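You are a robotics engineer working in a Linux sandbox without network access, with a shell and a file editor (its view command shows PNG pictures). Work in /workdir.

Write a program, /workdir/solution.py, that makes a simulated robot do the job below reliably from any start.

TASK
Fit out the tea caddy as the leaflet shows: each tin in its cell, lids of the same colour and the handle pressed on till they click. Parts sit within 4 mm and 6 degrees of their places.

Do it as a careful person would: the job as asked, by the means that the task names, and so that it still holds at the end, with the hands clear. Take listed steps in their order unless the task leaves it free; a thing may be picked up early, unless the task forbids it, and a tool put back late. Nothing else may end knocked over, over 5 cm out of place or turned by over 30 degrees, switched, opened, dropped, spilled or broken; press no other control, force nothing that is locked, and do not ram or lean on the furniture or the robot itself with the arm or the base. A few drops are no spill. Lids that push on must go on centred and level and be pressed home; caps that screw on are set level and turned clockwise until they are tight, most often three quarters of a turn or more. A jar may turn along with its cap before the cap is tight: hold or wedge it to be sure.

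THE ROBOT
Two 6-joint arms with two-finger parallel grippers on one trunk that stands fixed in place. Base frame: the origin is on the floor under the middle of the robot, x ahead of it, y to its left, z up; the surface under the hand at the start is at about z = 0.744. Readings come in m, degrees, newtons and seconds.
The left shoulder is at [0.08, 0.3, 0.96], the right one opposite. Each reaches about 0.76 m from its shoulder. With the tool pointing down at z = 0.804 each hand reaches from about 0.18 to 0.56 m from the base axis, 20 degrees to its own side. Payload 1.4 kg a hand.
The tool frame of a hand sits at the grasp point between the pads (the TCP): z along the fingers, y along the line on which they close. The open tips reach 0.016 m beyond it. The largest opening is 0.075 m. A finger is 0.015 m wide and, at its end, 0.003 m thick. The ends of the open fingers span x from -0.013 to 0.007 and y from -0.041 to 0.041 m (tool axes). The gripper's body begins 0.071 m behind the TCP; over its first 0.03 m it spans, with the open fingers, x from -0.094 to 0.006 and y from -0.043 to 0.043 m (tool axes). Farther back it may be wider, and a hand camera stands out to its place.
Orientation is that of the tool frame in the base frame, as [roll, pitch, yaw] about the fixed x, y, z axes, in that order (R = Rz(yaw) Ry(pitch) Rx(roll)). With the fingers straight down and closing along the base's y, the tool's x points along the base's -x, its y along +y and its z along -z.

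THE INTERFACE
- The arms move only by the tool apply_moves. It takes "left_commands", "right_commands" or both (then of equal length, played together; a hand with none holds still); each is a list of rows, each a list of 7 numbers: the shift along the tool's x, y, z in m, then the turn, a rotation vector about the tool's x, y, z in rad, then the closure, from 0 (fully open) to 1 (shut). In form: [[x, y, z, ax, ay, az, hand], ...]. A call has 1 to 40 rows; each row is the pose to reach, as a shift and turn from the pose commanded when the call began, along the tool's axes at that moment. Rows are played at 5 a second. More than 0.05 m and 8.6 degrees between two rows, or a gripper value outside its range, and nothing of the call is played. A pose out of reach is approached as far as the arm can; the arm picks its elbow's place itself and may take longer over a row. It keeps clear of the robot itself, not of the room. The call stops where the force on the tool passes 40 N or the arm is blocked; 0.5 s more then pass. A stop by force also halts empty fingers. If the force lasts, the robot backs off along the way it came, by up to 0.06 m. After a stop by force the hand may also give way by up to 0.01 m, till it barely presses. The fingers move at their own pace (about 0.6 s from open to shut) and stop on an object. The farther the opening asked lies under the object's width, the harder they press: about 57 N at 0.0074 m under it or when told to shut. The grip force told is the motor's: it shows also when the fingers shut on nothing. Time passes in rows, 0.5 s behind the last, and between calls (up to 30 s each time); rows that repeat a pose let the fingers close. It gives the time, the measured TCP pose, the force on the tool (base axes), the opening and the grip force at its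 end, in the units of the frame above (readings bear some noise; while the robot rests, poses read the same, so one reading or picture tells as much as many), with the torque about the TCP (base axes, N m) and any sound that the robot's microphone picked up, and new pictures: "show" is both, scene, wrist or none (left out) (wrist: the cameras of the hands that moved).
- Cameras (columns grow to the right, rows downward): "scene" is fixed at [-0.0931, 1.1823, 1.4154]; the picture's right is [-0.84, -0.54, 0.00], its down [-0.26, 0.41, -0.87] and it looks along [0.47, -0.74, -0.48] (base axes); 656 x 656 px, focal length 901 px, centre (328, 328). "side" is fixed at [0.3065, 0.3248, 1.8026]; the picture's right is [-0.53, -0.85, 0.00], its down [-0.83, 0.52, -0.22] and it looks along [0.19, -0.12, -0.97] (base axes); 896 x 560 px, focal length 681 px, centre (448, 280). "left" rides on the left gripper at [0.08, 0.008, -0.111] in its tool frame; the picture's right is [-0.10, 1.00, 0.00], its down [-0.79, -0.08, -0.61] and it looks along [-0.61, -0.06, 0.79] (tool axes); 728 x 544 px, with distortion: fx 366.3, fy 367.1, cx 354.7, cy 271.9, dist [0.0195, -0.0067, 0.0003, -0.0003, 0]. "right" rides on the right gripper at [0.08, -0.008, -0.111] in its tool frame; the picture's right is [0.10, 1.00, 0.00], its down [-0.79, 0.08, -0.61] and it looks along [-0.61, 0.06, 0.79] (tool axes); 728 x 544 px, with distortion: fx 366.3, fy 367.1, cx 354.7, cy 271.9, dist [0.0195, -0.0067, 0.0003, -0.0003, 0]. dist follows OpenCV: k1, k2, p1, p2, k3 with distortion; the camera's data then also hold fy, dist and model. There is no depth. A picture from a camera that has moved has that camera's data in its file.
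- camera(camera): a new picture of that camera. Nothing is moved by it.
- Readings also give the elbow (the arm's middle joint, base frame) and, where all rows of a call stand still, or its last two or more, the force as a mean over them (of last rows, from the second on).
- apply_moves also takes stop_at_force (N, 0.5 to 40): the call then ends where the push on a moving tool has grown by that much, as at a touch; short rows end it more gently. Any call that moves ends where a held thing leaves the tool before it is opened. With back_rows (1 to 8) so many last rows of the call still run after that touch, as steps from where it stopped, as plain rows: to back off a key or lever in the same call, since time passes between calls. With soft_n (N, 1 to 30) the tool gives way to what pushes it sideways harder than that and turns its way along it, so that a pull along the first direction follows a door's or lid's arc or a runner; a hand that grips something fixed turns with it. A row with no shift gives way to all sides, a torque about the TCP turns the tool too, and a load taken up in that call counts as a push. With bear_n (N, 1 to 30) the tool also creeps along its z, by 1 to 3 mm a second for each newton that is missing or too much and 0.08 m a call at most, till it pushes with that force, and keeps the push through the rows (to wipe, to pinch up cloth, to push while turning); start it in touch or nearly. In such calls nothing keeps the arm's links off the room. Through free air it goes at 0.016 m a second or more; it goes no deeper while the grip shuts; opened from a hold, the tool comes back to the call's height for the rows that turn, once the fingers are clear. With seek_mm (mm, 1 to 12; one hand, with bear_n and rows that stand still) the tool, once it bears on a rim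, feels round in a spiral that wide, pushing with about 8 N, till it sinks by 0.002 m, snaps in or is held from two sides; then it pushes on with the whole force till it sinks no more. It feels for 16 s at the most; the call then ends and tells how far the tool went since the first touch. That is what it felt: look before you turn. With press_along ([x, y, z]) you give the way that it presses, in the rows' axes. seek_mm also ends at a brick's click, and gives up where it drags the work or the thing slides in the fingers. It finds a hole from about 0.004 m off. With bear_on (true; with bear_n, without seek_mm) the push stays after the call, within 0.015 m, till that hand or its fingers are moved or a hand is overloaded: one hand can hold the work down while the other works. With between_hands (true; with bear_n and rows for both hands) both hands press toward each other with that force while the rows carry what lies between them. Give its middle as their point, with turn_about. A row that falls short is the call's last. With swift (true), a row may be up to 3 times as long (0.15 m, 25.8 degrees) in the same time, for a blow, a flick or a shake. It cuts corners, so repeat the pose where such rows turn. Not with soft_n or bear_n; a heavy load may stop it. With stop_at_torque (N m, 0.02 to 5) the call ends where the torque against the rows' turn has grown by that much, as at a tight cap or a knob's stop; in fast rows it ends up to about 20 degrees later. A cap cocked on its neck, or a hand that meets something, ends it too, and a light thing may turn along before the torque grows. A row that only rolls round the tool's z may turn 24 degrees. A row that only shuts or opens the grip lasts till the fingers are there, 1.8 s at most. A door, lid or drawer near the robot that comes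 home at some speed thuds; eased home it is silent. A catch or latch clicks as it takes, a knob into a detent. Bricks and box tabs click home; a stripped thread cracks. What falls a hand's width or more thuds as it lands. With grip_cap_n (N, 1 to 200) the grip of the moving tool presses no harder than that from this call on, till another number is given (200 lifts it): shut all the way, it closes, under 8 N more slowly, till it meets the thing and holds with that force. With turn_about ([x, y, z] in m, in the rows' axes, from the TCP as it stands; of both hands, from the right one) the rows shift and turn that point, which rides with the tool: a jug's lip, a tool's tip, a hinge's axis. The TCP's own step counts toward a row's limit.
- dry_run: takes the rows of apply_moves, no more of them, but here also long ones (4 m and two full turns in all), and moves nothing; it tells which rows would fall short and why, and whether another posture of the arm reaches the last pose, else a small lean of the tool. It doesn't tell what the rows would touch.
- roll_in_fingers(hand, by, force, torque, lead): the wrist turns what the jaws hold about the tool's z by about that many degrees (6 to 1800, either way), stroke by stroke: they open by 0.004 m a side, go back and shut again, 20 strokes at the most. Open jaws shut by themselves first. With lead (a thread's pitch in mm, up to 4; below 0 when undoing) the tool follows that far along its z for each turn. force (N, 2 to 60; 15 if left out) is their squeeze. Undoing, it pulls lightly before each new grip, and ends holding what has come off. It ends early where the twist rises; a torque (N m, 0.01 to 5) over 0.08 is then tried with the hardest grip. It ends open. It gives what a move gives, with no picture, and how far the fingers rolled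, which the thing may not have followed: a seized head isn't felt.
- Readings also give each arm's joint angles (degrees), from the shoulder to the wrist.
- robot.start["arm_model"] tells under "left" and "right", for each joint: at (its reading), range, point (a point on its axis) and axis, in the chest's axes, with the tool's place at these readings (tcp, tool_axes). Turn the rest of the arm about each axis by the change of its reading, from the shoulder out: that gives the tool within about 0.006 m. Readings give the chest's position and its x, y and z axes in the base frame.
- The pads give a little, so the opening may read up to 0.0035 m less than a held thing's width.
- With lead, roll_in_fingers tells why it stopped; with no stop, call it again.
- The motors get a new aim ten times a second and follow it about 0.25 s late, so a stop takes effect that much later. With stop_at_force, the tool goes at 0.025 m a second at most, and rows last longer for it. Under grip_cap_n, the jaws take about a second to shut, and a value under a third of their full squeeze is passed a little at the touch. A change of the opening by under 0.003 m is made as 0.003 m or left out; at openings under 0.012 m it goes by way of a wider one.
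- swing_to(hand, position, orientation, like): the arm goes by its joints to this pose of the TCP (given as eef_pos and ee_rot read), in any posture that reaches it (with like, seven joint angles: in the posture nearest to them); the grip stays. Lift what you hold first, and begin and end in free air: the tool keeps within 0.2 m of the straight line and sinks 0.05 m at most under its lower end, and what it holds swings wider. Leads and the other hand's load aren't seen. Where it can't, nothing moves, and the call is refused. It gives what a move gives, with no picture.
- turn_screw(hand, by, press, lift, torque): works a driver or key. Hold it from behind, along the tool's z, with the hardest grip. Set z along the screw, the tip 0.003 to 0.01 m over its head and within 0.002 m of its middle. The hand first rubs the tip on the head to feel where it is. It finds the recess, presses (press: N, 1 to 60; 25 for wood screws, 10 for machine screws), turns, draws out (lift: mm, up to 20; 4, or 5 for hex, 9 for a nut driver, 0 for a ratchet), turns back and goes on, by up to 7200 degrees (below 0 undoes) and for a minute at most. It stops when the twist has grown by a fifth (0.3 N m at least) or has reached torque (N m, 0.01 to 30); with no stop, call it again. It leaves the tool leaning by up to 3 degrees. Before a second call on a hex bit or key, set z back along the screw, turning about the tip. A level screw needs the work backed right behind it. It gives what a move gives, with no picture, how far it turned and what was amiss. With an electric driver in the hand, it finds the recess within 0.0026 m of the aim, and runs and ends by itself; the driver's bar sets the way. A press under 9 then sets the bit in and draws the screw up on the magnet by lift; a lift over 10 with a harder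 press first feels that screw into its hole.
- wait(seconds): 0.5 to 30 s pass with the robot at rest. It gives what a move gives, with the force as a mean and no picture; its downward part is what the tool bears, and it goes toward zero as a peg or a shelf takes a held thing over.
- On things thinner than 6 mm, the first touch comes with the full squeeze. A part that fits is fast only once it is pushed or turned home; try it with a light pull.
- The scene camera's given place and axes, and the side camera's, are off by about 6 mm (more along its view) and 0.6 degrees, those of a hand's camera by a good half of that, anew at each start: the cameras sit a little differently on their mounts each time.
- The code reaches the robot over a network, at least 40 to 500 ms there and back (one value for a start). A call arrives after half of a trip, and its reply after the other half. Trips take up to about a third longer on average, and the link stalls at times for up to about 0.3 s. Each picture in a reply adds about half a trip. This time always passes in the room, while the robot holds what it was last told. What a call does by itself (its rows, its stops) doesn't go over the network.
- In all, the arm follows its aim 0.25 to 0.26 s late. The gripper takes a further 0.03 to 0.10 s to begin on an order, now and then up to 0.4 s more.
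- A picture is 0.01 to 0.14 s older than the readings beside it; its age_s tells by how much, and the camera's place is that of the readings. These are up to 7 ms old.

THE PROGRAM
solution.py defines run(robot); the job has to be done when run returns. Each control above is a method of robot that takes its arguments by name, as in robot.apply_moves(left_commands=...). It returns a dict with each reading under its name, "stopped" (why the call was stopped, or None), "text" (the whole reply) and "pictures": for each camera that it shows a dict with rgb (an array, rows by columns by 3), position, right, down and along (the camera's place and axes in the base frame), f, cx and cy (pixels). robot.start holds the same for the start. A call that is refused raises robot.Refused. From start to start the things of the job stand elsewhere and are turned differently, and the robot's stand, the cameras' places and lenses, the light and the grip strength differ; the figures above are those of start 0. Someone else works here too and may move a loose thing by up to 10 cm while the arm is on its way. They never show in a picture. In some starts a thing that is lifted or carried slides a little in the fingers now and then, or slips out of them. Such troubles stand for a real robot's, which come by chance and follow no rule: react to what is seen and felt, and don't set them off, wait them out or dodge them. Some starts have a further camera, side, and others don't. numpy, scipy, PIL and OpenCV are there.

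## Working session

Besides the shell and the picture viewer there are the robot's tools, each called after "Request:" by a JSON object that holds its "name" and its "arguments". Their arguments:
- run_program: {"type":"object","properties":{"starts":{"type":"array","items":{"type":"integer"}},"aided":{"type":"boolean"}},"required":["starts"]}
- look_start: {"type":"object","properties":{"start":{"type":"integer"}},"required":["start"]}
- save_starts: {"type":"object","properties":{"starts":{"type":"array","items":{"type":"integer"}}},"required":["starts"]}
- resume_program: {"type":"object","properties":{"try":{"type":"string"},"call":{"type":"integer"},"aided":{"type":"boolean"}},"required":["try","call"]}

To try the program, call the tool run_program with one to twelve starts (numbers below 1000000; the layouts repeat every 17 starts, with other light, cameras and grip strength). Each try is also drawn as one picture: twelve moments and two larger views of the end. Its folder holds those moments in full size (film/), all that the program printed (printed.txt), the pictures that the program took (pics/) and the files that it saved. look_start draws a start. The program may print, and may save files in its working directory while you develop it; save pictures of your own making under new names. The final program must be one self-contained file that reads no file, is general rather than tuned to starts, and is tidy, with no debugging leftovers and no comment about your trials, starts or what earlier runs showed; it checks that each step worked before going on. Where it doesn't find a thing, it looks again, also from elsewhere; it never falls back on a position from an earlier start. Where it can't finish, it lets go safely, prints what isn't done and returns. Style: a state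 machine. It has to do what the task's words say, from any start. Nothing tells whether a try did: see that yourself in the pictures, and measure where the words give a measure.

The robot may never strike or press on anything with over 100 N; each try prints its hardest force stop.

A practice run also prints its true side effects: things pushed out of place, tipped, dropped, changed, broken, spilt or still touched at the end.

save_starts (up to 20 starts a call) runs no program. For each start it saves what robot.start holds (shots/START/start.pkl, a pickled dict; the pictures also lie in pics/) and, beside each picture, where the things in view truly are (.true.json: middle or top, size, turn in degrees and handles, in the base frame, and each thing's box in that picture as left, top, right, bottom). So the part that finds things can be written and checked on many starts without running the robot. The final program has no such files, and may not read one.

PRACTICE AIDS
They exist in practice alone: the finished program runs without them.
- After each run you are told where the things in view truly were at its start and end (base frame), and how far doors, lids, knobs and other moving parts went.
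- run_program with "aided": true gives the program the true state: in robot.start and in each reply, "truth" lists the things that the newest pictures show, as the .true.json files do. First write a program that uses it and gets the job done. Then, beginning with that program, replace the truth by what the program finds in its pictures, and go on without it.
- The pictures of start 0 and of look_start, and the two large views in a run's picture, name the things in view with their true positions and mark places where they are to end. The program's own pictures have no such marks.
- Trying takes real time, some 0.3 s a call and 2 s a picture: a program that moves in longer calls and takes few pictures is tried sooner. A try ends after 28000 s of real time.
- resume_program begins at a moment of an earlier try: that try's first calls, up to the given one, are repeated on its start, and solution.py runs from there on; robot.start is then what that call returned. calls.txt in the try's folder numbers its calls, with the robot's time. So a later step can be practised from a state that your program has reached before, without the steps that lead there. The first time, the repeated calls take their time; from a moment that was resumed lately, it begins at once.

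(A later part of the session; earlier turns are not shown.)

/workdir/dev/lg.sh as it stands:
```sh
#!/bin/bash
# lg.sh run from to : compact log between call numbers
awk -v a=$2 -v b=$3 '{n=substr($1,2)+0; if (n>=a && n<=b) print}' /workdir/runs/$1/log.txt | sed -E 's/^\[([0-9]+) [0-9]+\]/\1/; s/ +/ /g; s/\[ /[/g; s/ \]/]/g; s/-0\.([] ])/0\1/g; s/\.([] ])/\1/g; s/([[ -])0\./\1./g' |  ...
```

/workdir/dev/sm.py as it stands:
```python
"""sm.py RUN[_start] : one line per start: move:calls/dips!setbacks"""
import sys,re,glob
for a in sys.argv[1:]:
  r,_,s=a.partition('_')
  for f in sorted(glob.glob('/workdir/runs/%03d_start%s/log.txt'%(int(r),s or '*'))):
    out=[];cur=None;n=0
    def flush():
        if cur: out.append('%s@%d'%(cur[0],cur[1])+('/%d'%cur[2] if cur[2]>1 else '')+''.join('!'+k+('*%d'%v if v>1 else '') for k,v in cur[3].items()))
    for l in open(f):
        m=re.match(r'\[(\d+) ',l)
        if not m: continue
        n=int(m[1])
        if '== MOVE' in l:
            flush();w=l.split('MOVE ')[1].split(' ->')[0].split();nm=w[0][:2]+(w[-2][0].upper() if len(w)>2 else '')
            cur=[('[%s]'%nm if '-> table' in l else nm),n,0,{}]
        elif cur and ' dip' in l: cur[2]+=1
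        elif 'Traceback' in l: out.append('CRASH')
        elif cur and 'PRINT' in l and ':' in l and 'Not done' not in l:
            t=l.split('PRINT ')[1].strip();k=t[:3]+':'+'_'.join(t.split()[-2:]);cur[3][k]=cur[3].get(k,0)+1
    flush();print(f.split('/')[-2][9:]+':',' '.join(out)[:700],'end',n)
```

Request:
{"name": "run_program", "arguments": {"starts": [134,135,136,138,139,140,141,142,143,144,145,146], "aided": true}}

```text
start 134: the program ran to its end; ended at 1099 s after 465 calls; force stops 0; side effects: none; picture: runs/035_start134/film.png
truly, at the start (base frame, m): tea caddy middle [0.497, 0.373, 0.767], turned -166.0 degrees; long divider middle [0.56, 0.047, 0.769], turned -82.0 degrees; short divider middle [0.481, 0.035, 0.769], turned -82.0 degrees; short divider middle [0.521, 0.041, 0.769], turned -82.0 degrees; green tea tin middle [0.549, 0.588, 0.78], turned 95.0 degrees; red tea tin middle [0.4, 0.49, 0.78], turned -101.0 degrees; yellow tea tin middle [0.387, 0.573, 0.78], turned 119.0 degrees; blue tea tin middle [0.332, 0.36, 0.78], turned 70.0 degrees; orange tea tin middle [0.224, 0.401, 0.78], turned 72.0 degrees; purple tea tin middle [0.283, 0.537, 0.78], turned 71.0 degrees; green tin lid middle [0.429, 0.22, 0.752], turned -84.0 degrees; red tin lid middle [0.207, 0.497, 0.752], turned -156.0 degrees; yellow tin lid middle [0.408, -0.087, 0.752], turned 102.0 degrees; blue tin lid middle [0.655, 0.142, 0.752], turned 21.0 degrees; orange tin lid middle [0.326, -0.012, 0.752], turned 89.0 degrees; purple tin lid middle [0.351, 0.112, 0.752], turned 144.0 degrees
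truly, at the end (base frame, m): tea caddy middle [0.494, 0.373, 0.767], turned -166.0 degrees; long divider middle [0.494, 0.373, 0.77], turned 14.0 degrees; short divider middle [0.522, 0.38, 0.77], turned -76.0 degrees; short divider middle [0.465, 0.366, 0.77], turned 104.0 degrees; green tea tin middle [0.556, 0.36, 0.786], turned 59.0 degrees; red tea tin middle [0.499, 0.345, 0.786], turned 174.0 degrees; yellow tea tin middle [0.443, 0.331, 0.786], turned -167.0 degrees; blue tea tin middle [0.542, 0.416, 0.786], turned -115.0 degrees; orange tea tin middle [0.485, 0.401, 0.786], turned 146.0 degrees; purple tea tin middle [0.428, 0.386, 0.786], turned 16.0 degrees; green tin lid middle [0.556, 0.36, 0.82], turned 129.0 degrees; red tin lid middle [0.499, 0.345, 0.82], turned 168.0 degrees; yellow tin lid middle [0.443, 0.331, 0.82], turned -154.0 degrees; blue tin lid middle [0.542, 0.416, 0.82], turned 5.0 degrees; orange tin lid middle [0.485, 0.401, 0.82], turned -77.0 degrees; purple tin lid middle [0.428, 0.386, 0.82], turned -132.0 degrees
The caddy is fitted out. | moves 18 setbacks 0

start 135: the program ran to its end; ended at 1352 s after 590 calls; force stops 0; side effects: none; picture: runs/035_start135/film.png
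truly, at the start (base frame, m): tea caddy middle [0.529, 0.007, 0.755], turned 89.0 degrees; long divider middle [0.507, -0.235, 0.757], turned -100.0 degrees; short divider middle [0.429, -0.221, 0.757], turned -100.0 degrees; short divider middle [0.468, -0.228, 0.757], turned -100.0 degrees; green tea tin middle [0.632, 0.293, 0.769], turned -26.0 degrees; red tea tin middle [0.442, 0.346, 0.769], turned 94.0 degrees; yellow tea tin middle [0.459, 0.265, 0.769], turned -13.0 degrees; blue tea tin middle [0.758, 0.318, 0.769], turned -97.0 degrees; orange tea tin middle [0.659, 0.008, 0.769], turned -160.0 degrees; purple tea tin middle [0.718, 0.12, 0.769], turned -73.0 degrees; green tin lid middle [0.367, -0.124, 0.74], turned 75.0 degrees; red tin lid middle [0.466, 0.177, 0.74], turned 157.0 degrees; yellow tin lid middle [0.665, -0.11, 0.74], turned 134.0 degrees; blue tin lid middle [0.317, -0.224, 0.74], turned 169.0 degrees; orange tin lid middle [0.389, -0.385, 0.74], turned -58.0 degrees; purple tin lid middle [0.409, 0.094, 0.74], turned 13.0 degrees
truly, at the end (base frame, m): tea caddy middle [0.518, -0.007, 0.755], turned 88.0 degrees; long divider middle [0.518, -0.007, 0.758], turned -92.0 degrees; short divider middle [0.519, 0.023, 0.758], turned 178.0 degrees; short divider middle [0.517, -0.037, 0.758], turned 178.0 degrees; green tea tin middle [0.485, -0.064, 0.775], turned -87.0 degrees; red tea tin middle [0.487, -0.003, 0.775], turned 33.0 degrees; yellow tea tin middle [0.489, 0.052, 0.775], turned -17.0 degrees; blue tea tin middle [0.544, -0.067, 0.775], turned -88.0 degrees; orange tea tin middle [0.545, -0.01, 0.775], turned -174.0 degrees; purple tea tin middle [0.547, 0.052, 0.775], turned -66.0 degrees; green tin lid middle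 [0.485, -0.064, 0.808], turned 174.0 degrees; red tin lid middle [0.487, -0.003, 0.808], turned 125.0 degrees; yellow tin lid middle [0.489, 0.052, 0.808], turned 112.0 degrees; blue tin lid middle [0.544, -0.067, 0.808], turned 127.0 degrees; orange tin lid middle [0.545, -0.01, 0.808], turned 60.0 degrees; purple tin lid middle [0.547, 0.052, 0.808], turned 21.0 degrees
The caddy is fitted out. | moves 17 setbacks 4

start 136: the program ran to its end; ended at 1112 s after 518 calls; force stops 0; side effects: none; picture: runs/035_start136/film.png
truly, at the start (base frame, m): tea caddy middle [0.527, 0.186, 0.769], turned -84.0 degrees; long divider middle [0.655, -0.04, 0.771], turned -87.0 degrees; short divider middle [0.575, -0.044, 0.771], turned -87.0 degrees; short divider middle [0.615, -0.042, 0.771], turned -87.0 degrees; green tea tin middle [0.339, 0.387, 0.782], turned -168.0 degrees; red tea tin middle [0.451, 0.381, 0.782], turned 99.0 degrees; yellow tea tin middle [0.641, 0.268, 0.782], turned -166.0 degrees; blue tea tin middle [0.653, 0.123, 0.782], turned 71.0 degrees; orange tea tin middle [0.385, 0.247, 0.782], turned 168.0 degrees; purple tea tin middle [0.548, 0.367, 0.782], turned 20.0 degrees; green tin lid middle [0.42, -0.048, 0.754], turned 166.0 degrees; red tin lid middle [0.346, 0.524, 0.754], turned -77.0 degrees; yellow tin lid middle [0.392, 0.08, 0.754], turned 52.0 degrees; blue tin lid middle [0.473, -0.18, 0.754], turned 81.0 degrees; orange tin lid middle [0.362, -0.2, 0.754], turned 71.0 degrees; purple tin lid middle [0.378, 0.165, 0.754], turned 25.0 degrees
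truly, at the end (base frame, m): tea caddy middle [0.519, 0.187, 0.769], turned -83.0 degrees; long divider middle [0.518, 0.187, 0.772], turned -83.0 degrees; short divider middle [0.522, 0.158, 0.772], turned 7.0 degrees; short divider middle [0.515, 0.217, 0.772], turned 7.0 degrees; green tea tin middle [0.539, 0.25, 0.788], turned -92.0 degrees; red tea tin middle [0.546, 0.192, 0.788], turned -104.0 degrees; yellow tea tin middle [0.553, 0.134, 0.788], turned 172.0 degrees; blue tea tin middle [0.481, 0.243, 0.788], turned 57.0 degrees; orange tea tin middle [0.487, 0.186, 0.788], turned -127.0 degrees; purple tea tin middle [0.494, 0.127, 0.788], turned -13.0 degrees; green tin lid middle [0.539, 0.25, 0.822], turned -18.0 degrees; red tin lid middle [0.546, 0.192, 0.822], turned -130.0 degrees; yellow tin lid middle [0.553, 0.134, 0.822], turned 19.0 degrees; blue tin lid middle [0.481, 0.243, 0.822], turned -68.0 degrees; orange tin lid middle [0.487, 0.186, 0.822], turned 99.0 degrees; purple tin lid middle [0.494, 0.127, 0.822], turned -38.0 degrees
The caddy is fitted out. | moves 23 setbacks 1

start 138: the program ran to its end; ended at 1266 s after 587 calls; force stops 0; side effects: none; picture: runs/035_start138/film.png
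truly, at the start (base frame, m): tea caddy middle [0.539, 0.169, 0.761], turned 22.0 degrees; long divider middle [0.694, -0.048, 0.763], turned -68.0 degrees; short divider middle [0.62, -0.078, 0.763], turned -68.0 degrees; short divider middle [0.657, -0.063, 0.763], turned -68.0 degrees; green tea tin middle [0.443, 0.524, 0.774], turned -81.0 degrees; red tea tin middle [0.579, 0.465, 0.774], turned 118.0 degrees; yellow tea tin middle [0.384, 0.372, 0.774], turned 83.0 degrees; blue tea tin middle [0.349, 0.47, 0.774], turned 109.0 degrees; orange tea tin middle [0.427, 0.288, 0.774], turned 161.0 degrees; purple tea tin middle [0.522, 0.586, 0.774], turned -33.0 degrees; green tin lid middle [0.387, 0.075, 0.746], turned 1.0 degrees; red tin lid middle [0.293, 0.386, 0.746], turned 15.0 degrees; yellow tin lid middle [0.514, 0.022, 0.746], turned -79.0 degrees; blue tin lid middle [0.448, -0.225, 0.746], turned -179.0 degrees; orange tin lid middle [0.524, -0.109, 0.746], turned -4.0 degrees; purple tin lid middle [0.547, 0.343, 0.746], turned 20.0 degrees
truly, at the end (base frame, m): tea caddy middle [0.534, 0.171, 0.761], turned 22.0 degrees; long divider middle [0.534, 0.171, 0.764], turned 22.0 degrees; short divider middle [0.506, 0.16, 0.764], turned -68.0 degrees; short divider middle [0.561, 0.183, 0.764], turned -68.0 degrees; green tea tin middle [0.466, 0.176, 0.78], turned -159.0 degrees; red tea tin middle [0.52, 0.199, 0.78], turned 100.0 degrees; yellow tea tin middle [0.575, 0.222, 0.78], turned 26.0 degrees; blue tea tin middle [0.491, 0.124, 0.78], turned -99.0 degrees; orange tea tin middle [0.543, 0.145, 0.78], turned -64.0 degrees; purple tea tin middle [0.597, 0.168, 0.78], turned -91.0 degrees; green tin lid middle [0.466, 0.176, 0.814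], turned 23.0 degrees; red tin lid middle [0.52, 0.199, 0.814], turned 57.0 degrees; yellow tin lid middle [0.575, 0.222, 0.814], turned -147.0 degrees; blue tin lid middle [0.491, 0.124, 0.814], turned 133.0 degrees; orange tin lid middle [0.543, 0.145, 0.814], turned 8.0 degrees; purple tin lid middle [0.597, 0.168, 0.814], turned 4.0 degrees
The caddy is fitted out. | moves 23 setbacks 0

start 139: the program ran to its end; ended at 1280 s after 521 calls; force stops 0; side effects: none; picture: runs/035_start139/film.png
truly, at the start (base frame, m): tea caddy middle [0.598, 0.064, 0.764], turned 6.0 degrees; long divider middle [0.567, -0.155, 0.766], turned -67.0 degrees; short divider middle [0.493, -0.186, 0.766], turned -67.0 degrees; short divider middle [0.53, -0.171, 0.766], turned -67.0 degrees; green tea tin middle [0.48, 0.32, 0.777], turned -39.0 degrees; red tea tin middle [0.647, 0.189, 0.777], turned -82.0 degrees; yellow tea tin middle [0.391, 0.313, 0.777], turned 159.0 degrees; blue tea tin middle [0.499, 0.197, 0.777], turned 4.0 degrees; orange tea tin middle [0.658, 0.423, 0.777], turned 90.0 degrees; purple tea tin middle [0.562, 0.354, 0.777], turned 120.0 degrees; green tin lid middle [0.377, -0.117, 0.749], turned 79.0 degrees; red tin lid middle [0.443, 0.417, 0.749], turned -6.0 degrees; yellow tin lid middle [0.39, -0.217, 0.749], turned -23.0 degrees; blue tin lid middle [0.51, -0.362, 0.749], turned -70.0 degrees; orange tin lid middle [0.406, -0.313, 0.749], turned 77.0 degrees; purple tin lid middle [0.408, 0.088, 0.749], turned -73.0 degrees
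truly, at the end (base frame, m): tea caddy middle [0.413, 0.003, 0.764], turned 19.0 degrees; long divider middle [0.413, 0.003, 0.767], turned 19.0 degrees; short divider middle [0.441, 0.012, 0.767], turned 109.0 degrees; short divider middle [0.385, -0.007, 0.767], turned 109.0 degrees; green tea tin middle [0.346, 0.013, 0.783], turned 110.0 degrees; red tea tin middle [0.402, 0.032, 0.783], turned -53.0 degrees; yellow tea tin middle [0.459, 0.049, 0.783], turned -151.0 degrees; blue tea tin middle [0.364, -0.043, 0.783], turned 173.0 degrees; orange tea tin middle [0.42, -0.024, 0.783], turned 39.0 degrees; purple tea tin middle [0.475, -0.005, 0.783], turned 68.0 degrees; green tin lid middle [0.346, 0.013, 0.817], turned -104.0 degrees; red tin lid middle [0.402, 0.032, 0.817], turned 102.0 degrees; yellow tin lid middle [0.459, 0.049, 0.817], turned 35.0 degrees; blue tin lid middle [0.364, -0.043, 0.817], turned -1.0 degrees; orange tin lid middle [0.42, -0.024, 0.817], turned 136.0 degrees; purple tin lid middle [0.475, -0.005, 0.817], turned 25.0 degrees
The caddy is fitted out. | moves 20 setbacks 0

start 140: the program ran to its end; ended at 1263 s after 539 calls; force stops 0; side effects: none; picture: runs/035_start140/film.png
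truly, at the start (base frame, m): tea caddy middle [0.498, 0.125, 0.76], turned -80.0 degrees; long divider middle [0.689, -0.09, 0.762], turned -84.0 degrees; short divider middle [0.609, -0.099, 0.762], turned -84.0 degrees; short divider middle [0.649, -0.095, 0.762], turned -84.0 degrees; green tea tin middle [0.45, 0.468, 0.773], turned 117.0 degrees; red tea tin middle [0.429, 0.272, 0.773], turned -7.0 degrees; yellow tea tin middle [0.358, 0.481, 0.773], turned 75.0 degrees; blue tea tin middle [0.559, 0.297, 0.773], turned 87.0 degrees; orange tea tin middle [0.338, 0.374, 0.773], turned -106.0 degrees; purple tea tin middle [0.546, 0.421, 0.773], turned -141.0 degrees; green tin lid middle [0.623, 0.223, 0.745], turned -56.0 degrees; red tin lid middle [0.237, 0.469, 0.745], turned -171.0 degrees; yellow tin lid middle [0.425, -0.077, 0.745], turned -23.0 degrees; blue tin lid middle [0.337, -0.114, 0.745], turned -34.0 degrees; orange tin lid middle [0.486, -0.213, 0.745], turned -107.0 degrees; purple tin lid middle [0.244, 0.383, 0.745], turned 91.0 degrees
truly, at the end (base frame, m): tea caddy middle [0.491, 0.128, 0.76], turned -80.0 degrees; long divider middle [0.491, 0.128, 0.763], turned -80.0 degrees; short divider middle [0.496, 0.099, 0.763], turned 10.0 degrees; short divider middle [0.486, 0.157, 0.763], turned 10.0 degrees; green tea tin middle [0.508, 0.192, 0.779], turned 86.0 degrees; red tea tin middle [0.518, 0.135, 0.779], turned -6.0 degrees; yellow tea tin middle [0.528, 0.076, 0.779], turned 24.0 degrees; blue tea tin middle [0.451, 0.181, 0.779], turned 147.0 degrees; orange tea tin middle [0.46, 0.123, 0.779], turned -8.0 degrees; purple tea tin middle [0.47, 0.067, 0.779], turned -31.0 degrees; green tin lid middle [0.508, 0.192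, 0.813], turned -87.0 degrees; red tin lid middle [0.518, 0.135, 0.813], turned -42.0 degrees; yellow tin lid middle [0.528, 0.076, 0.813], turned 17.0 degrees; blue tin lid middle [0.451, 0.181, 0.813], turned 157.0 degrees; orange tin lid middle [0.46, 0.123, 0.813], turned 112.0 degrees; purple tin lid middle [0.47, 0.067, 0.813], turned -79.0 degrees
The caddy is fitted out. | moves 22 setbacks 0

start 141: the program ran to its end; ended at 1917 s after 767 calls; force stops 0; side effects: none; picture: runs/035_start141/film.png
truly, at the start (base frame, m): tea caddy middle [0.608, -0.029, 0.76], turned -78.0 degrees; long divider middle [0.751, -0.257, 0.762], turned -88.0 degrees; short divider middle [0.671, -0.26, 0.762], turned -88.0 degrees; short divider middle [0.711, -0.258, 0.762], turned -88.0 degrees; green tea tin middle [0.425, 0.292, 0.773], turned -79.0 degrees; red tea tin middle [0.77, 0.048, 0.773], turned -108.0 degrees; yellow tea tin middle [0.652, 0.154, 0.773], turned 66.0 degrees; blue tea tin middle [0.779, 0.262, 0.773], turned -120.0 degrees; orange tea tin middle [0.496, 0.13, 0.773], turned 52.0 degrees; purple tea tin middle [0.662, 0.318, 0.773], turned -115.0 degrees; green tin lid middle [0.567, -0.203, 0.745], turned -137.0 degrees; red tin lid middle [0.363, 0.066, 0.745], turned -95.0 degrees; yellow tin lid middle [0.583, -0.344, 0.745], turned 114.0 degrees; blue tin lid middle [0.461, -0.184, 0.745], turned -158.0 degrees; orange tin lid middle [0.602, -0.451, 0.745], turned -19.0 degrees; purple tin lid middle [0.459, 0.003, 0.745], turned -156.0 degrees
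truly, at the end (base frame, m): tea caddy middle [0.457, -0.013, 0.76], turned -102.0 degrees; long divider middle [0.457, -0.013, 0.763], turned -102.0 degrees; short divider middle [0.464, 0.016, 0.763], turned 168.0 degrees; short divider middle [0.451, -0.042, 0.763], turned 168.0 degrees; green tea tin middle [0.496, 0.038, 0.779], turned -85.0 degrees; red tea tin middle [0.486, -0.021, 0.779], turned 137.0 degrees; yellow tea tin middle [0.471, -0.077, 0.779], turned 44.0 degrees; blue tea tin middle [0.439, 0.052, 0.779], turned -111.0 degrees; orange tea tin middle [0.426, -0.006, 0.779], turned -159.0 degrees; purple tea tin middle [0.414, -0.063, 0.779], turned -89.0 degrees; green tin lid middle [0.496, 0.038, 0.813], turned -130.0 degrees; red tin lid middle [0.486, -0.021, 0.813], turned 39.0 degrees; yellow tin lid middle [0.471, -0.077, 0.813], turned 154.0 degrees; blue tin lid middle [0.439, 0.052, 0.813], turned 150.0 degrees; orange tin lid middle [0.426, -0.006, 0.813], turned 30.0 degrees; purple tin lid middle [0.414, -0.063, 0.813], turned -38.0 degrees
The caddy is fitted out. | moves 32 setbacks 2

start 142: the program ran to its end; ended at 1512 s after 585 calls; force stops 0; side effects: none; picture: runs/035_start142/film.png
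truly, at the start (base frame, m): tea caddy middle [0.553, -0.002, 0.76], turned -92.0 degrees; long divider middle [0.609, -0.289, 0.762], turned -86.0 degrees; short divider middle [0.529, -0.294, 0.762], turned -86.0 degrees; short divider middle [0.569, -0.292, 0.762], turned -86.0 degrees; green tea tin middle [0.386, 0.334, 0.774], turned 132.0 degrees; red tea tin middle [0.568, 0.179, 0.774], turned -149.0 degrees; yellow tea tin middle [0.476, 0.211, 0.774], turned -85.0 degrees; blue tea tin middle [0.562, 0.379, 0.774], turned -80.0 degrees; orange tea tin middle [0.673, 0.276, 0.774], turned 144.0 degrees; purple tea tin middle [0.66, 0.182, 0.774], turned 125.0 degrees; green tin lid middle [0.42, -0.052, 0.745], turned 148.0 degrees; red tin lid middle [0.383, 0.058, 0.745], turned -41.0 degrees; yellow tin lid middle [0.445, -0.207, 0.745], turned 73.0 degrees; blue tin lid middle [0.784, -0.267, 0.745], turned 31.0 degrees; orange tin lid middle [0.359, -0.256, 0.745], turned -91.0 degrees; purple tin lid middle [0.357, -0.165, 0.745], turned 63.0 degrees
truly, at the end (base frame, m): tea caddy middle [0.448, -0.021, 0.76], turned -116.0 degrees; long divider middle [0.447, -0.021, 0.763], turned 64.0 degrees; short divider middle [0.46, 0.006, 0.763], turned -26.0 degrees; short divider middle [0.435, -0.047, 0.763], turned -26.0 degrees; green tea tin middle [0.498, 0.022, 0.78], turned 86.0 degrees; red tea tin middle [0.473, -0.031, 0.78], turned 145.0 degrees; yellow tea tin middle [0.447, -0.087, 0.78], turned -151.0 degrees; blue tea tin middle [0.444, 0.044, 0.78], turned -130.0 degrees; orange tea tin middle [0.419, -0.008, 0.78], turned 158.0 degrees; purple tea tin middle [0.393, -0.062, 0.78], turned 158.0 degrees; green tin lid middle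 [0.498, 0.022, 0.814], turned -86.0 degrees; red tin lid middle [0.473, -0.031, 0.814], turned 113.0 degrees; yellow tin lid middle [0.447, -0.087, 0.814], turned -52.0 degrees; blue tin lid middle [0.444, 0.044, 0.814], turned 60.0 degrees; orange tin lid middle [0.419, -0.008, 0.814], turned 3.0 degrees; purple tin lid middle [0.393, -0.062, 0.814], turned 137.0 degrees
The caddy is fitted out. | moves 25 setbacks 0

start 143: the program ran to its end; ended at 1342 s after 582 calls; force stops 0; side effects: none; picture: runs/035_start143/film.png
truly, at the start (base frame, m): tea caddy middle [0.534, 0.052, 0.752], turned -96.0 degrees; long divider middle [0.62, -0.194, 0.754], turned -86.0 degrees; short divider middle [0.54, -0.2, 0.754], turned -86.0 degrees; short divider middle [0.58, -0.197, 0.754], turned -86.0 degrees; green tea tin middle [0.421, 0.395, 0.766], turned -47.0 degrees; red tea tin middle [0.655, 0.363, 0.766], turned 42.0 degrees; yellow tea tin middle [0.402, 0.172, 0.766], turned 159.0 degrees; blue tea tin middle [0.592, 0.257, 0.766], turned 1.0 degrees; orange tea tin middle [0.39, 0.261, 0.766], turned -178.0 degrees; purple tea tin middle [0.473, 0.258, 0.766], turned 76.0 degrees; green tin lid middle [0.366, -0.048, 0.737], turned 89.0 degrees; red tin lid middle [0.672, 0.071, 0.737], turned 164.0 degrees; yellow tin lid middle [0.458, -0.363, 0.737], turned -97.0 degrees; blue tin lid middle [0.381, -0.259, 0.737], turned 170.0 degrees; orange tin lid middle [0.453, -0.255, 0.737], turned -99.0 degrees; purple tin lid middle [0.41, 0.028, 0.737], turned 3.0 degrees
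truly, at the end (base frame, m): tea caddy middle [0.515, 0.043, 0.752], turned -95.0 degrees; long divider middle [0.515, 0.043, 0.755], turned -95.0 degrees; short divider middle [0.518, 0.073, 0.755], turned 175.0 degrees; short divider middle [0.512, 0.014, 0.755], turned 175.0 degrees; green tea tin middle [0.547, 0.101, 0.772], turned -32.0 degrees; red tea tin middle [0.542, 0.043, 0.772], turned -32.0 degrees; yellow tea tin middle [0.537, -0.02, 0.772], turned 145.0 degrees; blue tea tin middle [0.489, 0.104, 0.772], turned -28.0 degrees; orange tea tin middle [0.484, 0.046, 0.772], turned -22.0 degrees; purple tea tin middle [0.479, -0.011, 0.772], turned 32.0 degrees; green tin lid middle [0.547, 0.101, 0.805], turned 103.0 degrees; red tin lid middle [0.542, 0.043, 0.805], turned 159.0 degrees; yellow tin lid middle [0.537, -0.02, 0.805], turned -111.0 degrees; blue tin lid middle [0.489, 0.104, 0.805], turned 165.0 degrees; orange tin lid middle [0.484, 0.046, 0.805], turned -54.0 degrees; purple tin lid middle [0.479, -0.011, 0.805], turned -42.0 degrees
The caddy is fitted out. | moves 21 setbacks 0

start 144: the program ran to its end; ended at 1213 s after 558 calls; force stops 0; side effects: none; picture: runs/035_start144/film.png
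truly, at the start (base frame, m): tea caddy middle [0.544, 0.033, 0.764], turned -99.0 degrees; long divider middle [0.595, -0.239, 0.766], turned -95.0 degrees; short divider middle [0.515, -0.232, 0.766], turned -95.0 degrees; short divider middle [0.555, -0.236, 0.766], turned -95.0 degrees; green tea tin middle [0.594, 0.245, 0.778], turned 81.0 degrees; red tea tin middle [0.43, 0.446, 0.778], turned 11.0 degrees; yellow tea tin middle [0.678, 0.024, 0.778], turned -85.0 degrees; blue tea tin middle [0.521, 0.359, 0.778], turned 102.0 degrees; orange tea tin middle [0.335, 0.352, 0.778], turned -72.0 degrees; purple tea tin middle [0.676, 0.36, 0.778], turned 75.0 degrees; green tin lid middle [0.394, 0.112, 0.749], turned 19.0 degrees; red tin lid middle [0.418, 0.2, 0.749], turned -9.0 degrees; yellow tin lid middle [0.4, -0.201, 0.749], turned 3.0 degrees; blue tin lid middle [0.39, -0.106, 0.749], turned 99.0 degrees; orange tin lid middle [0.384, 0.003, 0.749], turned -67.0 degrees; purple tin lid middle [0.417, 0.307, 0.749], turned -166.0 degrees
truly, at the end (base frame, m): tea caddy middle [0.496, 0.033, 0.764], turned -98.0 degrees; long divider middle [0.496, 0.033, 0.767], turned -98.0 degrees; short divider middle [0.492, 0.004, 0.767], turned 172.0 degrees; short divider middle [0.5, 0.062, 0.767], turned 172.0 degrees; green tea tin middle [0.532, 0.089, 0.784], turned 55.0 degrees; red tea tin middle [0.524, 0.031, 0.784], turned -86.0 degrees; yellow tea tin middle [0.514, -0.032, 0.784], turned -93.0 degrees; blue tea tin middle [0.474, 0.097, 0.784], turned 14.0 degrees; orange tea tin middle [0.466, 0.04, 0.784], turned 140.0 degrees; purple tea tin middle [0.457, -0.021, 0.784], turned 98.0 degrees; green tin lid middle [0.532, 0.089, 0.817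], turned 1.0 degrees; red tin lid middle [0.524, 0.031, 0.817], turned 13.0 degrees; yellow tin lid middle [0.514, -0.032, 0.817], turned 15.0 degrees; blue tin lid middle [0.474, 0.097, 0.817], turned 130.0 degrees; orange tin lid middle [0.466, 0.04, 0.817], turned -65.0 degrees; purple tin lid middle [0.457, -0.021, 0.817], turned 126.0 degrees
The caddy is fitted out. | moves 21 setbacks 0

start 145: the program ran to its end; ended at 1426 s after 628 calls; force stops 0; side effects: none; picture: runs/035_start145/film.png
truly, at the start (base frame, m): tea caddy middle [0.532, 0.142, 0.763], turned -85.0 degrees; long divider middle [0.615, -0.157, 0.765], turned -94.0 degrees; short divider middle [0.535, -0.152, 0.765], turned -94.0 degrees; short divider middle [0.575, -0.155, 0.765], turned -94.0 degrees; green tea tin middle [0.657, 0.455, 0.776], turned 79.0 degrees; red tea tin middle [0.642, 0.352, 0.776], turned -136.0 degrees; yellow tea tin middle [0.397, 0.436, 0.776], turned -161.0 degrees; blue tea tin middle [0.461, 0.336, 0.776], turned -121.0 degrees; orange tea tin middle [0.362, 0.212, 0.776], turned -99.0 degrees; purple tea tin middle [0.706, 0.245, 0.776], turned 144.0 degrees; green tin lid middle [0.473, -0.024, 0.748], turned -21.0 degrees; red tin lid middle [0.381, 0.341, 0.748], turned -87.0 degrees; yellow tin lid middle [0.39, -0.049, 0.748], turned -98.0 degrees; blue tin lid middle [0.401, -0.21, 0.748], turned -92.0 degrees; orange tin lid middle [0.381, -0.13, 0.748], turned -61.0 degrees; purple tin lid middle [0.394, 0.092, 0.748], turned -21.0 degrees
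truly, at the end (base frame, m): tea caddy middle [0.482, 0.073, 0.763], turned -97.0 degrees; long divider middle [0.482, 0.073, 0.766], turned -97.0 degrees; short divider middle [0.486, 0.102, 0.766], turned -7.0 degrees; short divider middle [0.479, 0.044, 0.766], turned 173.0 degrees; green tea tin middle [0.516, 0.13, 0.782], turned 73.0 degrees; red tea tin middle [0.51, 0.072, 0.782], turned 146.0 degrees; yellow tea tin middle [0.503, 0.014, 0.782], turned 112.0 degrees; blue tea tin middle [0.458, 0.137, 0.782], turned -46.0 degrees; orange tea tin middle [0.452, 0.079, 0.782], turned 133.0 degrees; purple tea tin middle [0.445, 0.018, 0.782], turned 179.0 degrees; green tin lid middle [0.516, 0.13, 0.816], turned -159.0 degrees; red tin lid middle [0.51, 0.072, 0.816], turned 126.0 degrees; yellow tin lid middle [0.503, 0.014, 0.816], turned -81.0 degrees; blue tin lid middle [0.458, 0.137, 0.816], turned -86.0 degrees; orange tin lid middle [0.452, 0.079, 0.816], turned -60.0 degrees; purple tin lid middle [0.445, 0.018, 0.816], turned -60.0 degrees
The caddy is fitted out. | moves 22 setbacks 0

start 146: the program ran to its end; ended at 2173 s after 820 calls; force stops 0; side effects: none; picture: runs/035_start146/film.png
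truly, at the start (base frame, m): tea caddy middle [0.589, 0.099, 0.767], turned -105.0 degrees; long divider middle [0.57, -0.166, 0.769], turned -101.0 degrees; short divider middle [0.491, -0.15, 0.769], turned -101.0 degrees; short divider middle [0.531, -0.158, 0.769], turned -101.0 degrees; green tea tin middle [0.493, 0.503, 0.78], turned 131.0 degrees; red tea tin middle [0.753, 0.211, 0.78], turned 7.0 degrees; yellow tea tin middle [0.544, 0.361, 0.78], turned 153.0 degrees; blue tea tin middle [0.716, 0.053, 0.78], turned 108.0 degrees; orange tea tin middle [0.681, 0.45, 0.78], turned 3.0 degrees; purple tea tin middle [0.472, 0.182, 0.78], turned 46.0 degrees; green tin lid middle [0.439, -0.003, 0.752], turned 5.0 degrees; red tin lid middle [0.368, 0.181, 0.752], turned 164.0 degrees; yellow tin lid middle [0.44, -0.313, 0.752], turned -146.0 degrees; blue tin lid middle [0.793, -0.158, 0.752], turned -36.0 degrees; orange tin lid middle [0.337, -0.13, 0.752], turned -81.0 degrees; purple tin lid middle [0.454, 0.364, 0.752], turned -61.0 degrees
truly, at the end (base frame, m): tea caddy middle [0.459, 0.074, 0.767], turned -91.0 degrees; long divider middle [0.459, 0.074, 0.77], turned -91.0 degrees; short divider middle [0.458, 0.045, 0.77], turned 179.0 degrees; short divider middle [0.46, 0.103, 0.77], turned 179.0 degrees; green tea tin middle [0.488, 0.134, 0.786], turned -90.0 degrees; red tea tin middle [0.487, 0.075, 0.786], turned -74.0 degrees; yellow tea tin middle [0.485, 0.015, 0.786], turned -66.0 degrees; blue tea tin middle [0.431, 0.132, 0.786], turned 145.0 degrees; orange tea tin middle [0.428, 0.074, 0.786], turned 21.0 degrees; purple tea tin middle [0.427, 0.018, 0.786], turned 75.0 degrees; green tin lid middle [0.488, 0.134,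 0.82], turned 73.0 degrees; red tin lid middle [0.487, 0.075, 0.82], turned 78.0 degrees; yellow tin lid middle [0.485, 0.015, 0.82], turned -97.0 degrees; blue tin lid middle [0.431, 0.132, 0.82], turned -13.0 degrees; orange tin lid middle [0.428, 0.074, 0.82], turned -53.0 degrees; purple tin lid middle [0.427, 0.018, 0.82], turned -132.0 degrees
The caddy is fitted out. | moves 25 setbacks 1
```

```bash
cd /workdir; export OMP_NUM_THREADS=1; python dev/sm.py 35 | grep -E "!|/[3-9]" | cut -c1-600; python dev/drags.py 35; grep -h PRINT runs/035_*/log.txt | grep -v fitted | cut -c1-130
```

```text
135: loD@8/5!LOW:is_stuck*4 fiD@144 seD@182 yeT@226 reT@255 grT@281 puT@310 orT@344 blT@372 puL@401 orL@429 blL@453 yeL@472 reL@494 grL@530 ha@555 end 590
136: [grL]@8 [blL]@25 [ra]@40 loD@59 loD@63 fiD@102 seD@131 yeT@163 reT@188 grT@212 puT@238 orT@264!LIF:measured_one orT@276 blT@301 yeL@326 reL@348 grL@370 puL@396 orL@420 blL@442 ha@468 [ra]@498 end 518
141: [puL]@8 [ca]@26 [grL]@50 [yeL]@67 [blL]@84 [ra]@105 [ra]@128 [ra]@140 loD@151 fiD@191 seD@228 grT@268 yeT@301 [reT]@327 reT@352!LIF:measured_one [reT]@365 [reT]@383 reT@400 blT@429 orT@466!LIF:measured_one orT@479 puT@505 grL@536 reL@558 yeL@590 yeL@596 blL@620 orL@644 puL@668 ha@694 [ra]@740 end 767
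145: [grL]@8 [ca]@28 [ra]@48 loD@64 loD@70 fiD@121/3 seD@221 grT@268 reT@297 yeT@322 blT@347 orT@376 puT@404 grL@430 reL@453 yeL@476 blL@503 orL@526 puL@547 ha@572 [ra]@609 end 628
146: [grL]@8 [puT]@25 [ca]@43 loD@63/4 fiD@182 seD@224 grT@268 reT@295 yeT@321 yeT@327 blT@351 orT@377 puT@401 grL@429 reL@450 yeL@472 orL@496 puL@517 [ha]@537!GRI:the_handle [ha]@559 [blL]@592 [blL]@595 blL@613 ha@642/7 end 820
035_start142 490 tilt 58 roll -90 tip [29.8  0.2] hand [-12.1   9.8] lid [-11.1   5.6] z [18.5 19.  18.6]
035_start142 502 tilt 57 roll -90 tip [31.4  0.2] hand [-33.6 118.4] lid [-33.9 116.8] z [16.9 18.8 18.9 19.1 18.8 19.1]
035_start146 600 tilt 71 roll 90 tip [30.9  1.2] hand [-102.8  -88.4] lid [-92.1 -75.8] z [25.6 24.5 22.6 21.2 19.8 19. ]
[37 92] PRINT LOWER: the long divider is stuck
[60 144] PRINT LOWER: the long divider is stuck
[79 185] PRINT LOWER: the long divider is stuck
[115 273] PRINT LOWER: the long divider is stuck
[273 590] PRINT LIFT: stopped in row 7 (left hand): the held thing left the tool; the commanded pose is now the measured one
[362 896] PRINT LIFT: stopped in row 11 (left hand): the held thing left the tool; the commanded pose is now the measured one
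[476 1187] PRINT LIFT: stopped in row 10 (left hand): the held thing left the tool; the commanded pose is now the measured one
[557 1466] PRINT GRIP: the fingers missed the handle
```

```bash
cd /workdir; export OMP_NUM_THREADS=1; f() { dev/lg.sh $1 $2 $3 130 | grep -E "MOVE|dip|look|push|PRINT|snap" | cut -c1-110 | sed -E 's/look (..) [a-zA-Z ]+[0-9]+/L/'; }; f 035_start135 8 60;echo ...;  f 035_start135 122 144; python dev/zv.py 35_135:35:o 35_135:35:h 35_135:58:o 35_135:77:o
```

```text
8 L 
8 == MOVE long divider right -> caddy cost 6.0 tilt 40 from [509 -234] to [530 9]
12 look r ca ra loD 8 
20 L [-.5 1.6 49 -.5 1.8 48.5] lean [.2 0]
25 L [1.1 -1 42.1 1.1 -.8 42.8] lean [-.3 .4]
29 L [.6 -1.2 42 .6 -1.2 42.8] lean [-.3 .4]
30 dip [-.4 .5 36.5 -.4 .5 36.3] lean [0 -.2]
31 L [0 .3 37 0 .2 37] lean [0 -.1]
32 push [0 0 -3] felt [-3.9, -1.1, 5.0] [-1.8 1.9 31.3 -1.8 1.5 29.7] lean [.5 -.6]
33 L [-.5 .5 31.5 -.5 .1 29.9] lean [.5 -.5]
35 L [-.4 -.3 30.3 -.4 -.9 27.1] lean [1 1.1]
36 push [0 0 -2] felt [-7.3, -3.1, 3.4] [-2.1 .1 29.8 -2.2 -1 25] lean [1.6 .9]
37 L [-.4 .4 30.1 -.5 -.5 25] lean [1.6 1]
37 PRINT LOWER: the long divider is stuck
41 L [-.9 .7 52.1 -1 .3 46.5] lean [1.8 1.4]
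48 L [-.6 -1.2 41.5 -.6 -1.7 41.7] lean [-.1 0]
52 L [.7 -1.1 42.4 .7 -1 43.1] lean [-.2 .3]
54 L [1.1 -1.8 42.9 1.1 -1.6 44.2] lean [-.4 .5]
55 dip [-.6 1.3 32.7 -.6 1.4 32.3] lean [.1 -.5]
56 L [-.3 .4 33 -.3 0 32.9] lean [0 -.3]
58 L [-.5 -.3 30.6 -.6 -.9 25.7] lean [1.6 .9]
59 push [0 0 -2] felt [-8.4, -4.0, 4.0] [-1.6 .5 29.6 -1.7 -.3 22.6] lean [2.2 1]
60 L [-.5 .2 30.2 -.6 -.4 23] lean [2.3 1.2]
60 PRINT LOWER: the long divider is stuck
...
125 L [-.8 -1.8 44 -.8 -2.7 44.9] lean [-.3 .7]
131 L [.8 -.9 40.9 .8 -.6 41.8] lean [-.3 .3]
132 dip [-.5 1.3 32.3 -.5 1.6 31.8] lean [.1 -.4]
133 L [-.2 -.2 32 -.2 .1 31.4] lean [.2 -.5]
135 L [-.2 -.3 18.8 -.2 .1 19.4] lean [-.2 -.1]
137 L [-.2 -.3 7.8 -.2 .1 8.5] lean [-.2 0]
139 L [-.1 -.3 -.1 -.1 0 .6] lean [-.2 0]
140 push [0 0 -4] felt [-6.9, -3.1, 5.5] [-.4 .1 -1 -.4 .4 -.5] lean [-.2 -.1]
141 push [0 0 0] felt [4.1, 1.3, .5] [-.2 -.2 -.3 -.2 .2 .4] lean [-.2 0]
144 L [-.5 .4 -.2 -.5 0 -.2] lean [0 .1]
144 == MOVE first short divider right -> caddy cost 2.1 tilt 20 from [460 -227] to [528 -33]
35_135:35:o 35 0.73/0.88/2; 35_135:35:h 35 0.72/0.50/3; 35_135:58:o 58 0.72/0.89/6; 35_135:77:o 77 0.67/0.88/0; 
```

View /workdir/v/a.png

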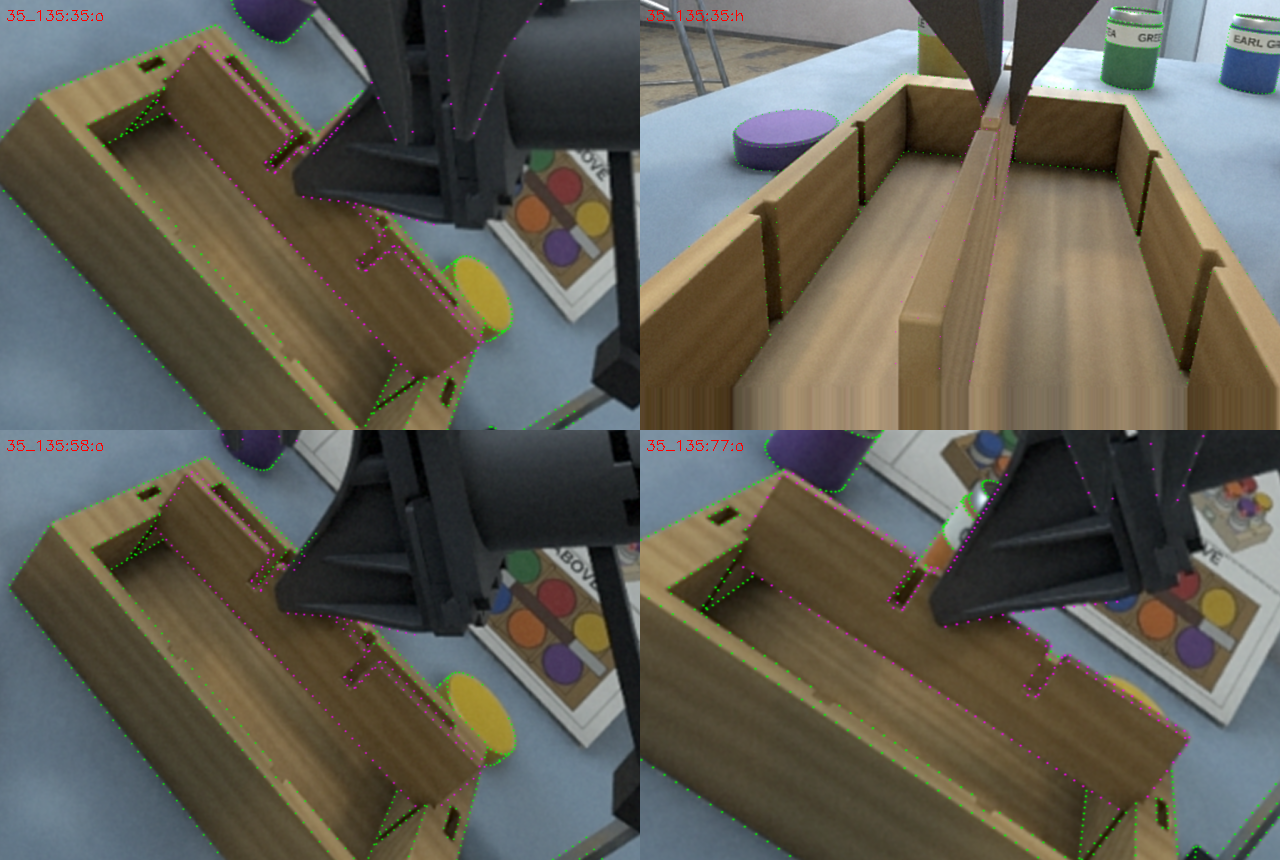

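```bash
cd /workdir && cat dev/mk.sh && ls src src_035 && diff -r src src_035 | head; wc src/*.py; dev/mk.sh; wc solution.py; awk 'length>120' solution.py | wc -l; python -m pyflakes solution.py 2>&1 | head; cat dev/tail.py | head -60
```

```text
#!/bin/bash
cd /workdir; cat src/[a-y]_*.py "$@" > solution.py; python -m py_compile solution.py && wc -l solution.py
src:
a_geometry.py
b_shapes.py
c_picture.py
d_world.py
e_lookout.py
f_arms.py
g_planner.py
h_strategy.py
j_job.py

src_035:
a_geometry.py
b_shapes.py
c_picture.py
d_world.py
e_lookout.py
f_arms.py
g_planner.py
h_strategy.py
j_job.py
   203   1110   7960 src/a_geometry.py
   199   1352  10299 src/b_shapes.py
   112    701   5728 src/c_picture.py
   280   1645  14576 src/d_world.py
   226   1560  13345 src/e_lookout.py
   217   1263  11053 src/f_arms.py
   162   1110   9205 src/g_planner.py
   421   2674  23615 src/h_strategy.py
   500   2213  23240 src/j_job.py
  2320  13628 119021 total
2320 solution.py
  2320  13628 119021 solution.py
0
python3.13: No module named pyflakes


# ================================================================ dev only
import pickle as _pk, time as _tm, traceback as _tb, sys as _sys, builtins as _bi
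np.set_printoptions(precision=1, suppress=True, linewidth=200)
_LOG = []; _N = [0]; _TXT = []; _J = []; _T = [0]
def say(*a):
    _TXT.append('[%d %.0f] ' % (_N[0], _T[0]) + ' '.join(('%.2f' % x) if isinstance(x, float) else str(x) for x in a))
def print(*a):
    say('PRINT', *a)
    if 'Not done' in a[0] or 'fitted out' in a[0]: _bi.print(a[0][:60], '| moves', _J[0].moves, 'setbacks', _J[0].setbacks)
class _Spy:
    def __init__(s, r): s._r = r; s.start = r.start; s.Refused = r.Refused; s._rec('start', {}, r.start)
    def _rec(s, f, kw, rep):
        rep = dict(rep); rep['pictures'] = {c: {k: v for k, v in d.items() if k != 'rgb'} for c, d in (rep.get('pictures') or {}).items()}
        _T[0] = rep.get('time_s', _T[0])
        _LOG.append(dict(n=_N[0], f=f, kw=kw, r=rep, by=_sys._getframe(4).f_code.co_name if f != 'start' else ''))
    def __getattr__(s, f):
        def call(*a, **kw):
            _snap()
            if _N[0] > 1000: raise RuntimeError('too many calls')
            _N[0] += 1; rep = getattr(s._r, f)(*a, **kw); s._rec(f, kw, rep)
            snd = [l for l in rep['text'].split('\n') if l and ('out of reach' in l or not l.startswith(('time_s', 'left', 'right', 'chest', 'truth', 'stops so'))) and 'png' not in l and 'icture' not in l]
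            if rep.get('stopped') or snd: say('REPLY', rep.get('stopped'), str(snd)[:300])
            if _N[0] % 10 == 0: _dump(_N[0] % 200 == 0)
            return rep
        return call
def _state(w):
    return dict(bodies={n: (b.parent, b.pose) for n, b in w.bodies.items()}, spans=dict(w.spans), values=deepcopy(w.values), cov=w.covariance.astype(np.float64), stance=dict(w.stance), slack=deepcopy(w.slack))
def _snap():
    if _J:
        j = _J[0]; w = j.world
        _LOG[-1].update(cmd=dict(j.arms.command), poses={n: w.pose(n) for n in [*w.bodies, *HANDS]}, parents={n: b.parent for n, b in w.bodies.items()}, bias=deepcopy(j.arms.bias), fric=deepcopy(j.arms.extra_friction))
def _dump(full=True):
    if full: _pk.dump(_LOG, open('log.pkl', 'wb'))
    open('log.txt', 'w').write('\n'.join(_TXT) + '\n')
def _wrap(cls, name, before=None, after=None):
    f = getattr(cls, name)
    def g(s, *a, **k):
        if before: before(s, *a, **k)
        r = f(s, *a, **k)
        if after: after(s, r, *a, **k)
        return r
    setattr(cls, name, g)
def _short(n): return ''.join(x[:2] if i == 0 else x[0].upper() for i, x in enumerate(n.split()))
def _mis(j):
    m = j.move
    if not m or m.name not in j.world.bodies: return ''
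    r = inv(j.seat_pose()) @ j.world.pose(m.name)
    return '%s lean %s' % (j.misfit()[:1 if SHAPES[m.name].rings else 2].ravel(), r[:2, 2] / DEG) if norm(r[:3, 3]) < 70 else ''
def _chosen(j, r):
    m = j.move
    if r is State.REACH:
        g = j.seat_pose() @ m.handling.grips[0, 0]
        say('== MOVE', m.name, m.hand, '->', m.seat.parent, 'cost %.1f tilt %.0f' % (m.cost, np.arccos(-m.grip[2, 2]) / DEG), 'from', j.world.pose(m.name)[:2, 3].round(), 'to', j.seat_pose()[:2, 3].round())
def _pre(j, pics, *a, **k): _LOG[-1]['world'] = _state(j.world)
_wrap(Job, 'choose', after=_chosen)
_wrap(Job, 'study', _pre, lambda j, r, p, *a, **k: say('  look', ''.join(x.camera[0] for x in p), ' '.join(_short(n) for n in SHAPES if n in r and (not j.move or n in (j.move.name, j.move.seat.parent, 'caddy', 'rack'))), len(r), _mis(j)))
_wrap(Job, 'survey', after=lambda j, r: _pk.dump((j.ground.views, j.ground.votes), open('map.pkl', 'wb')))
for _s in State:
```

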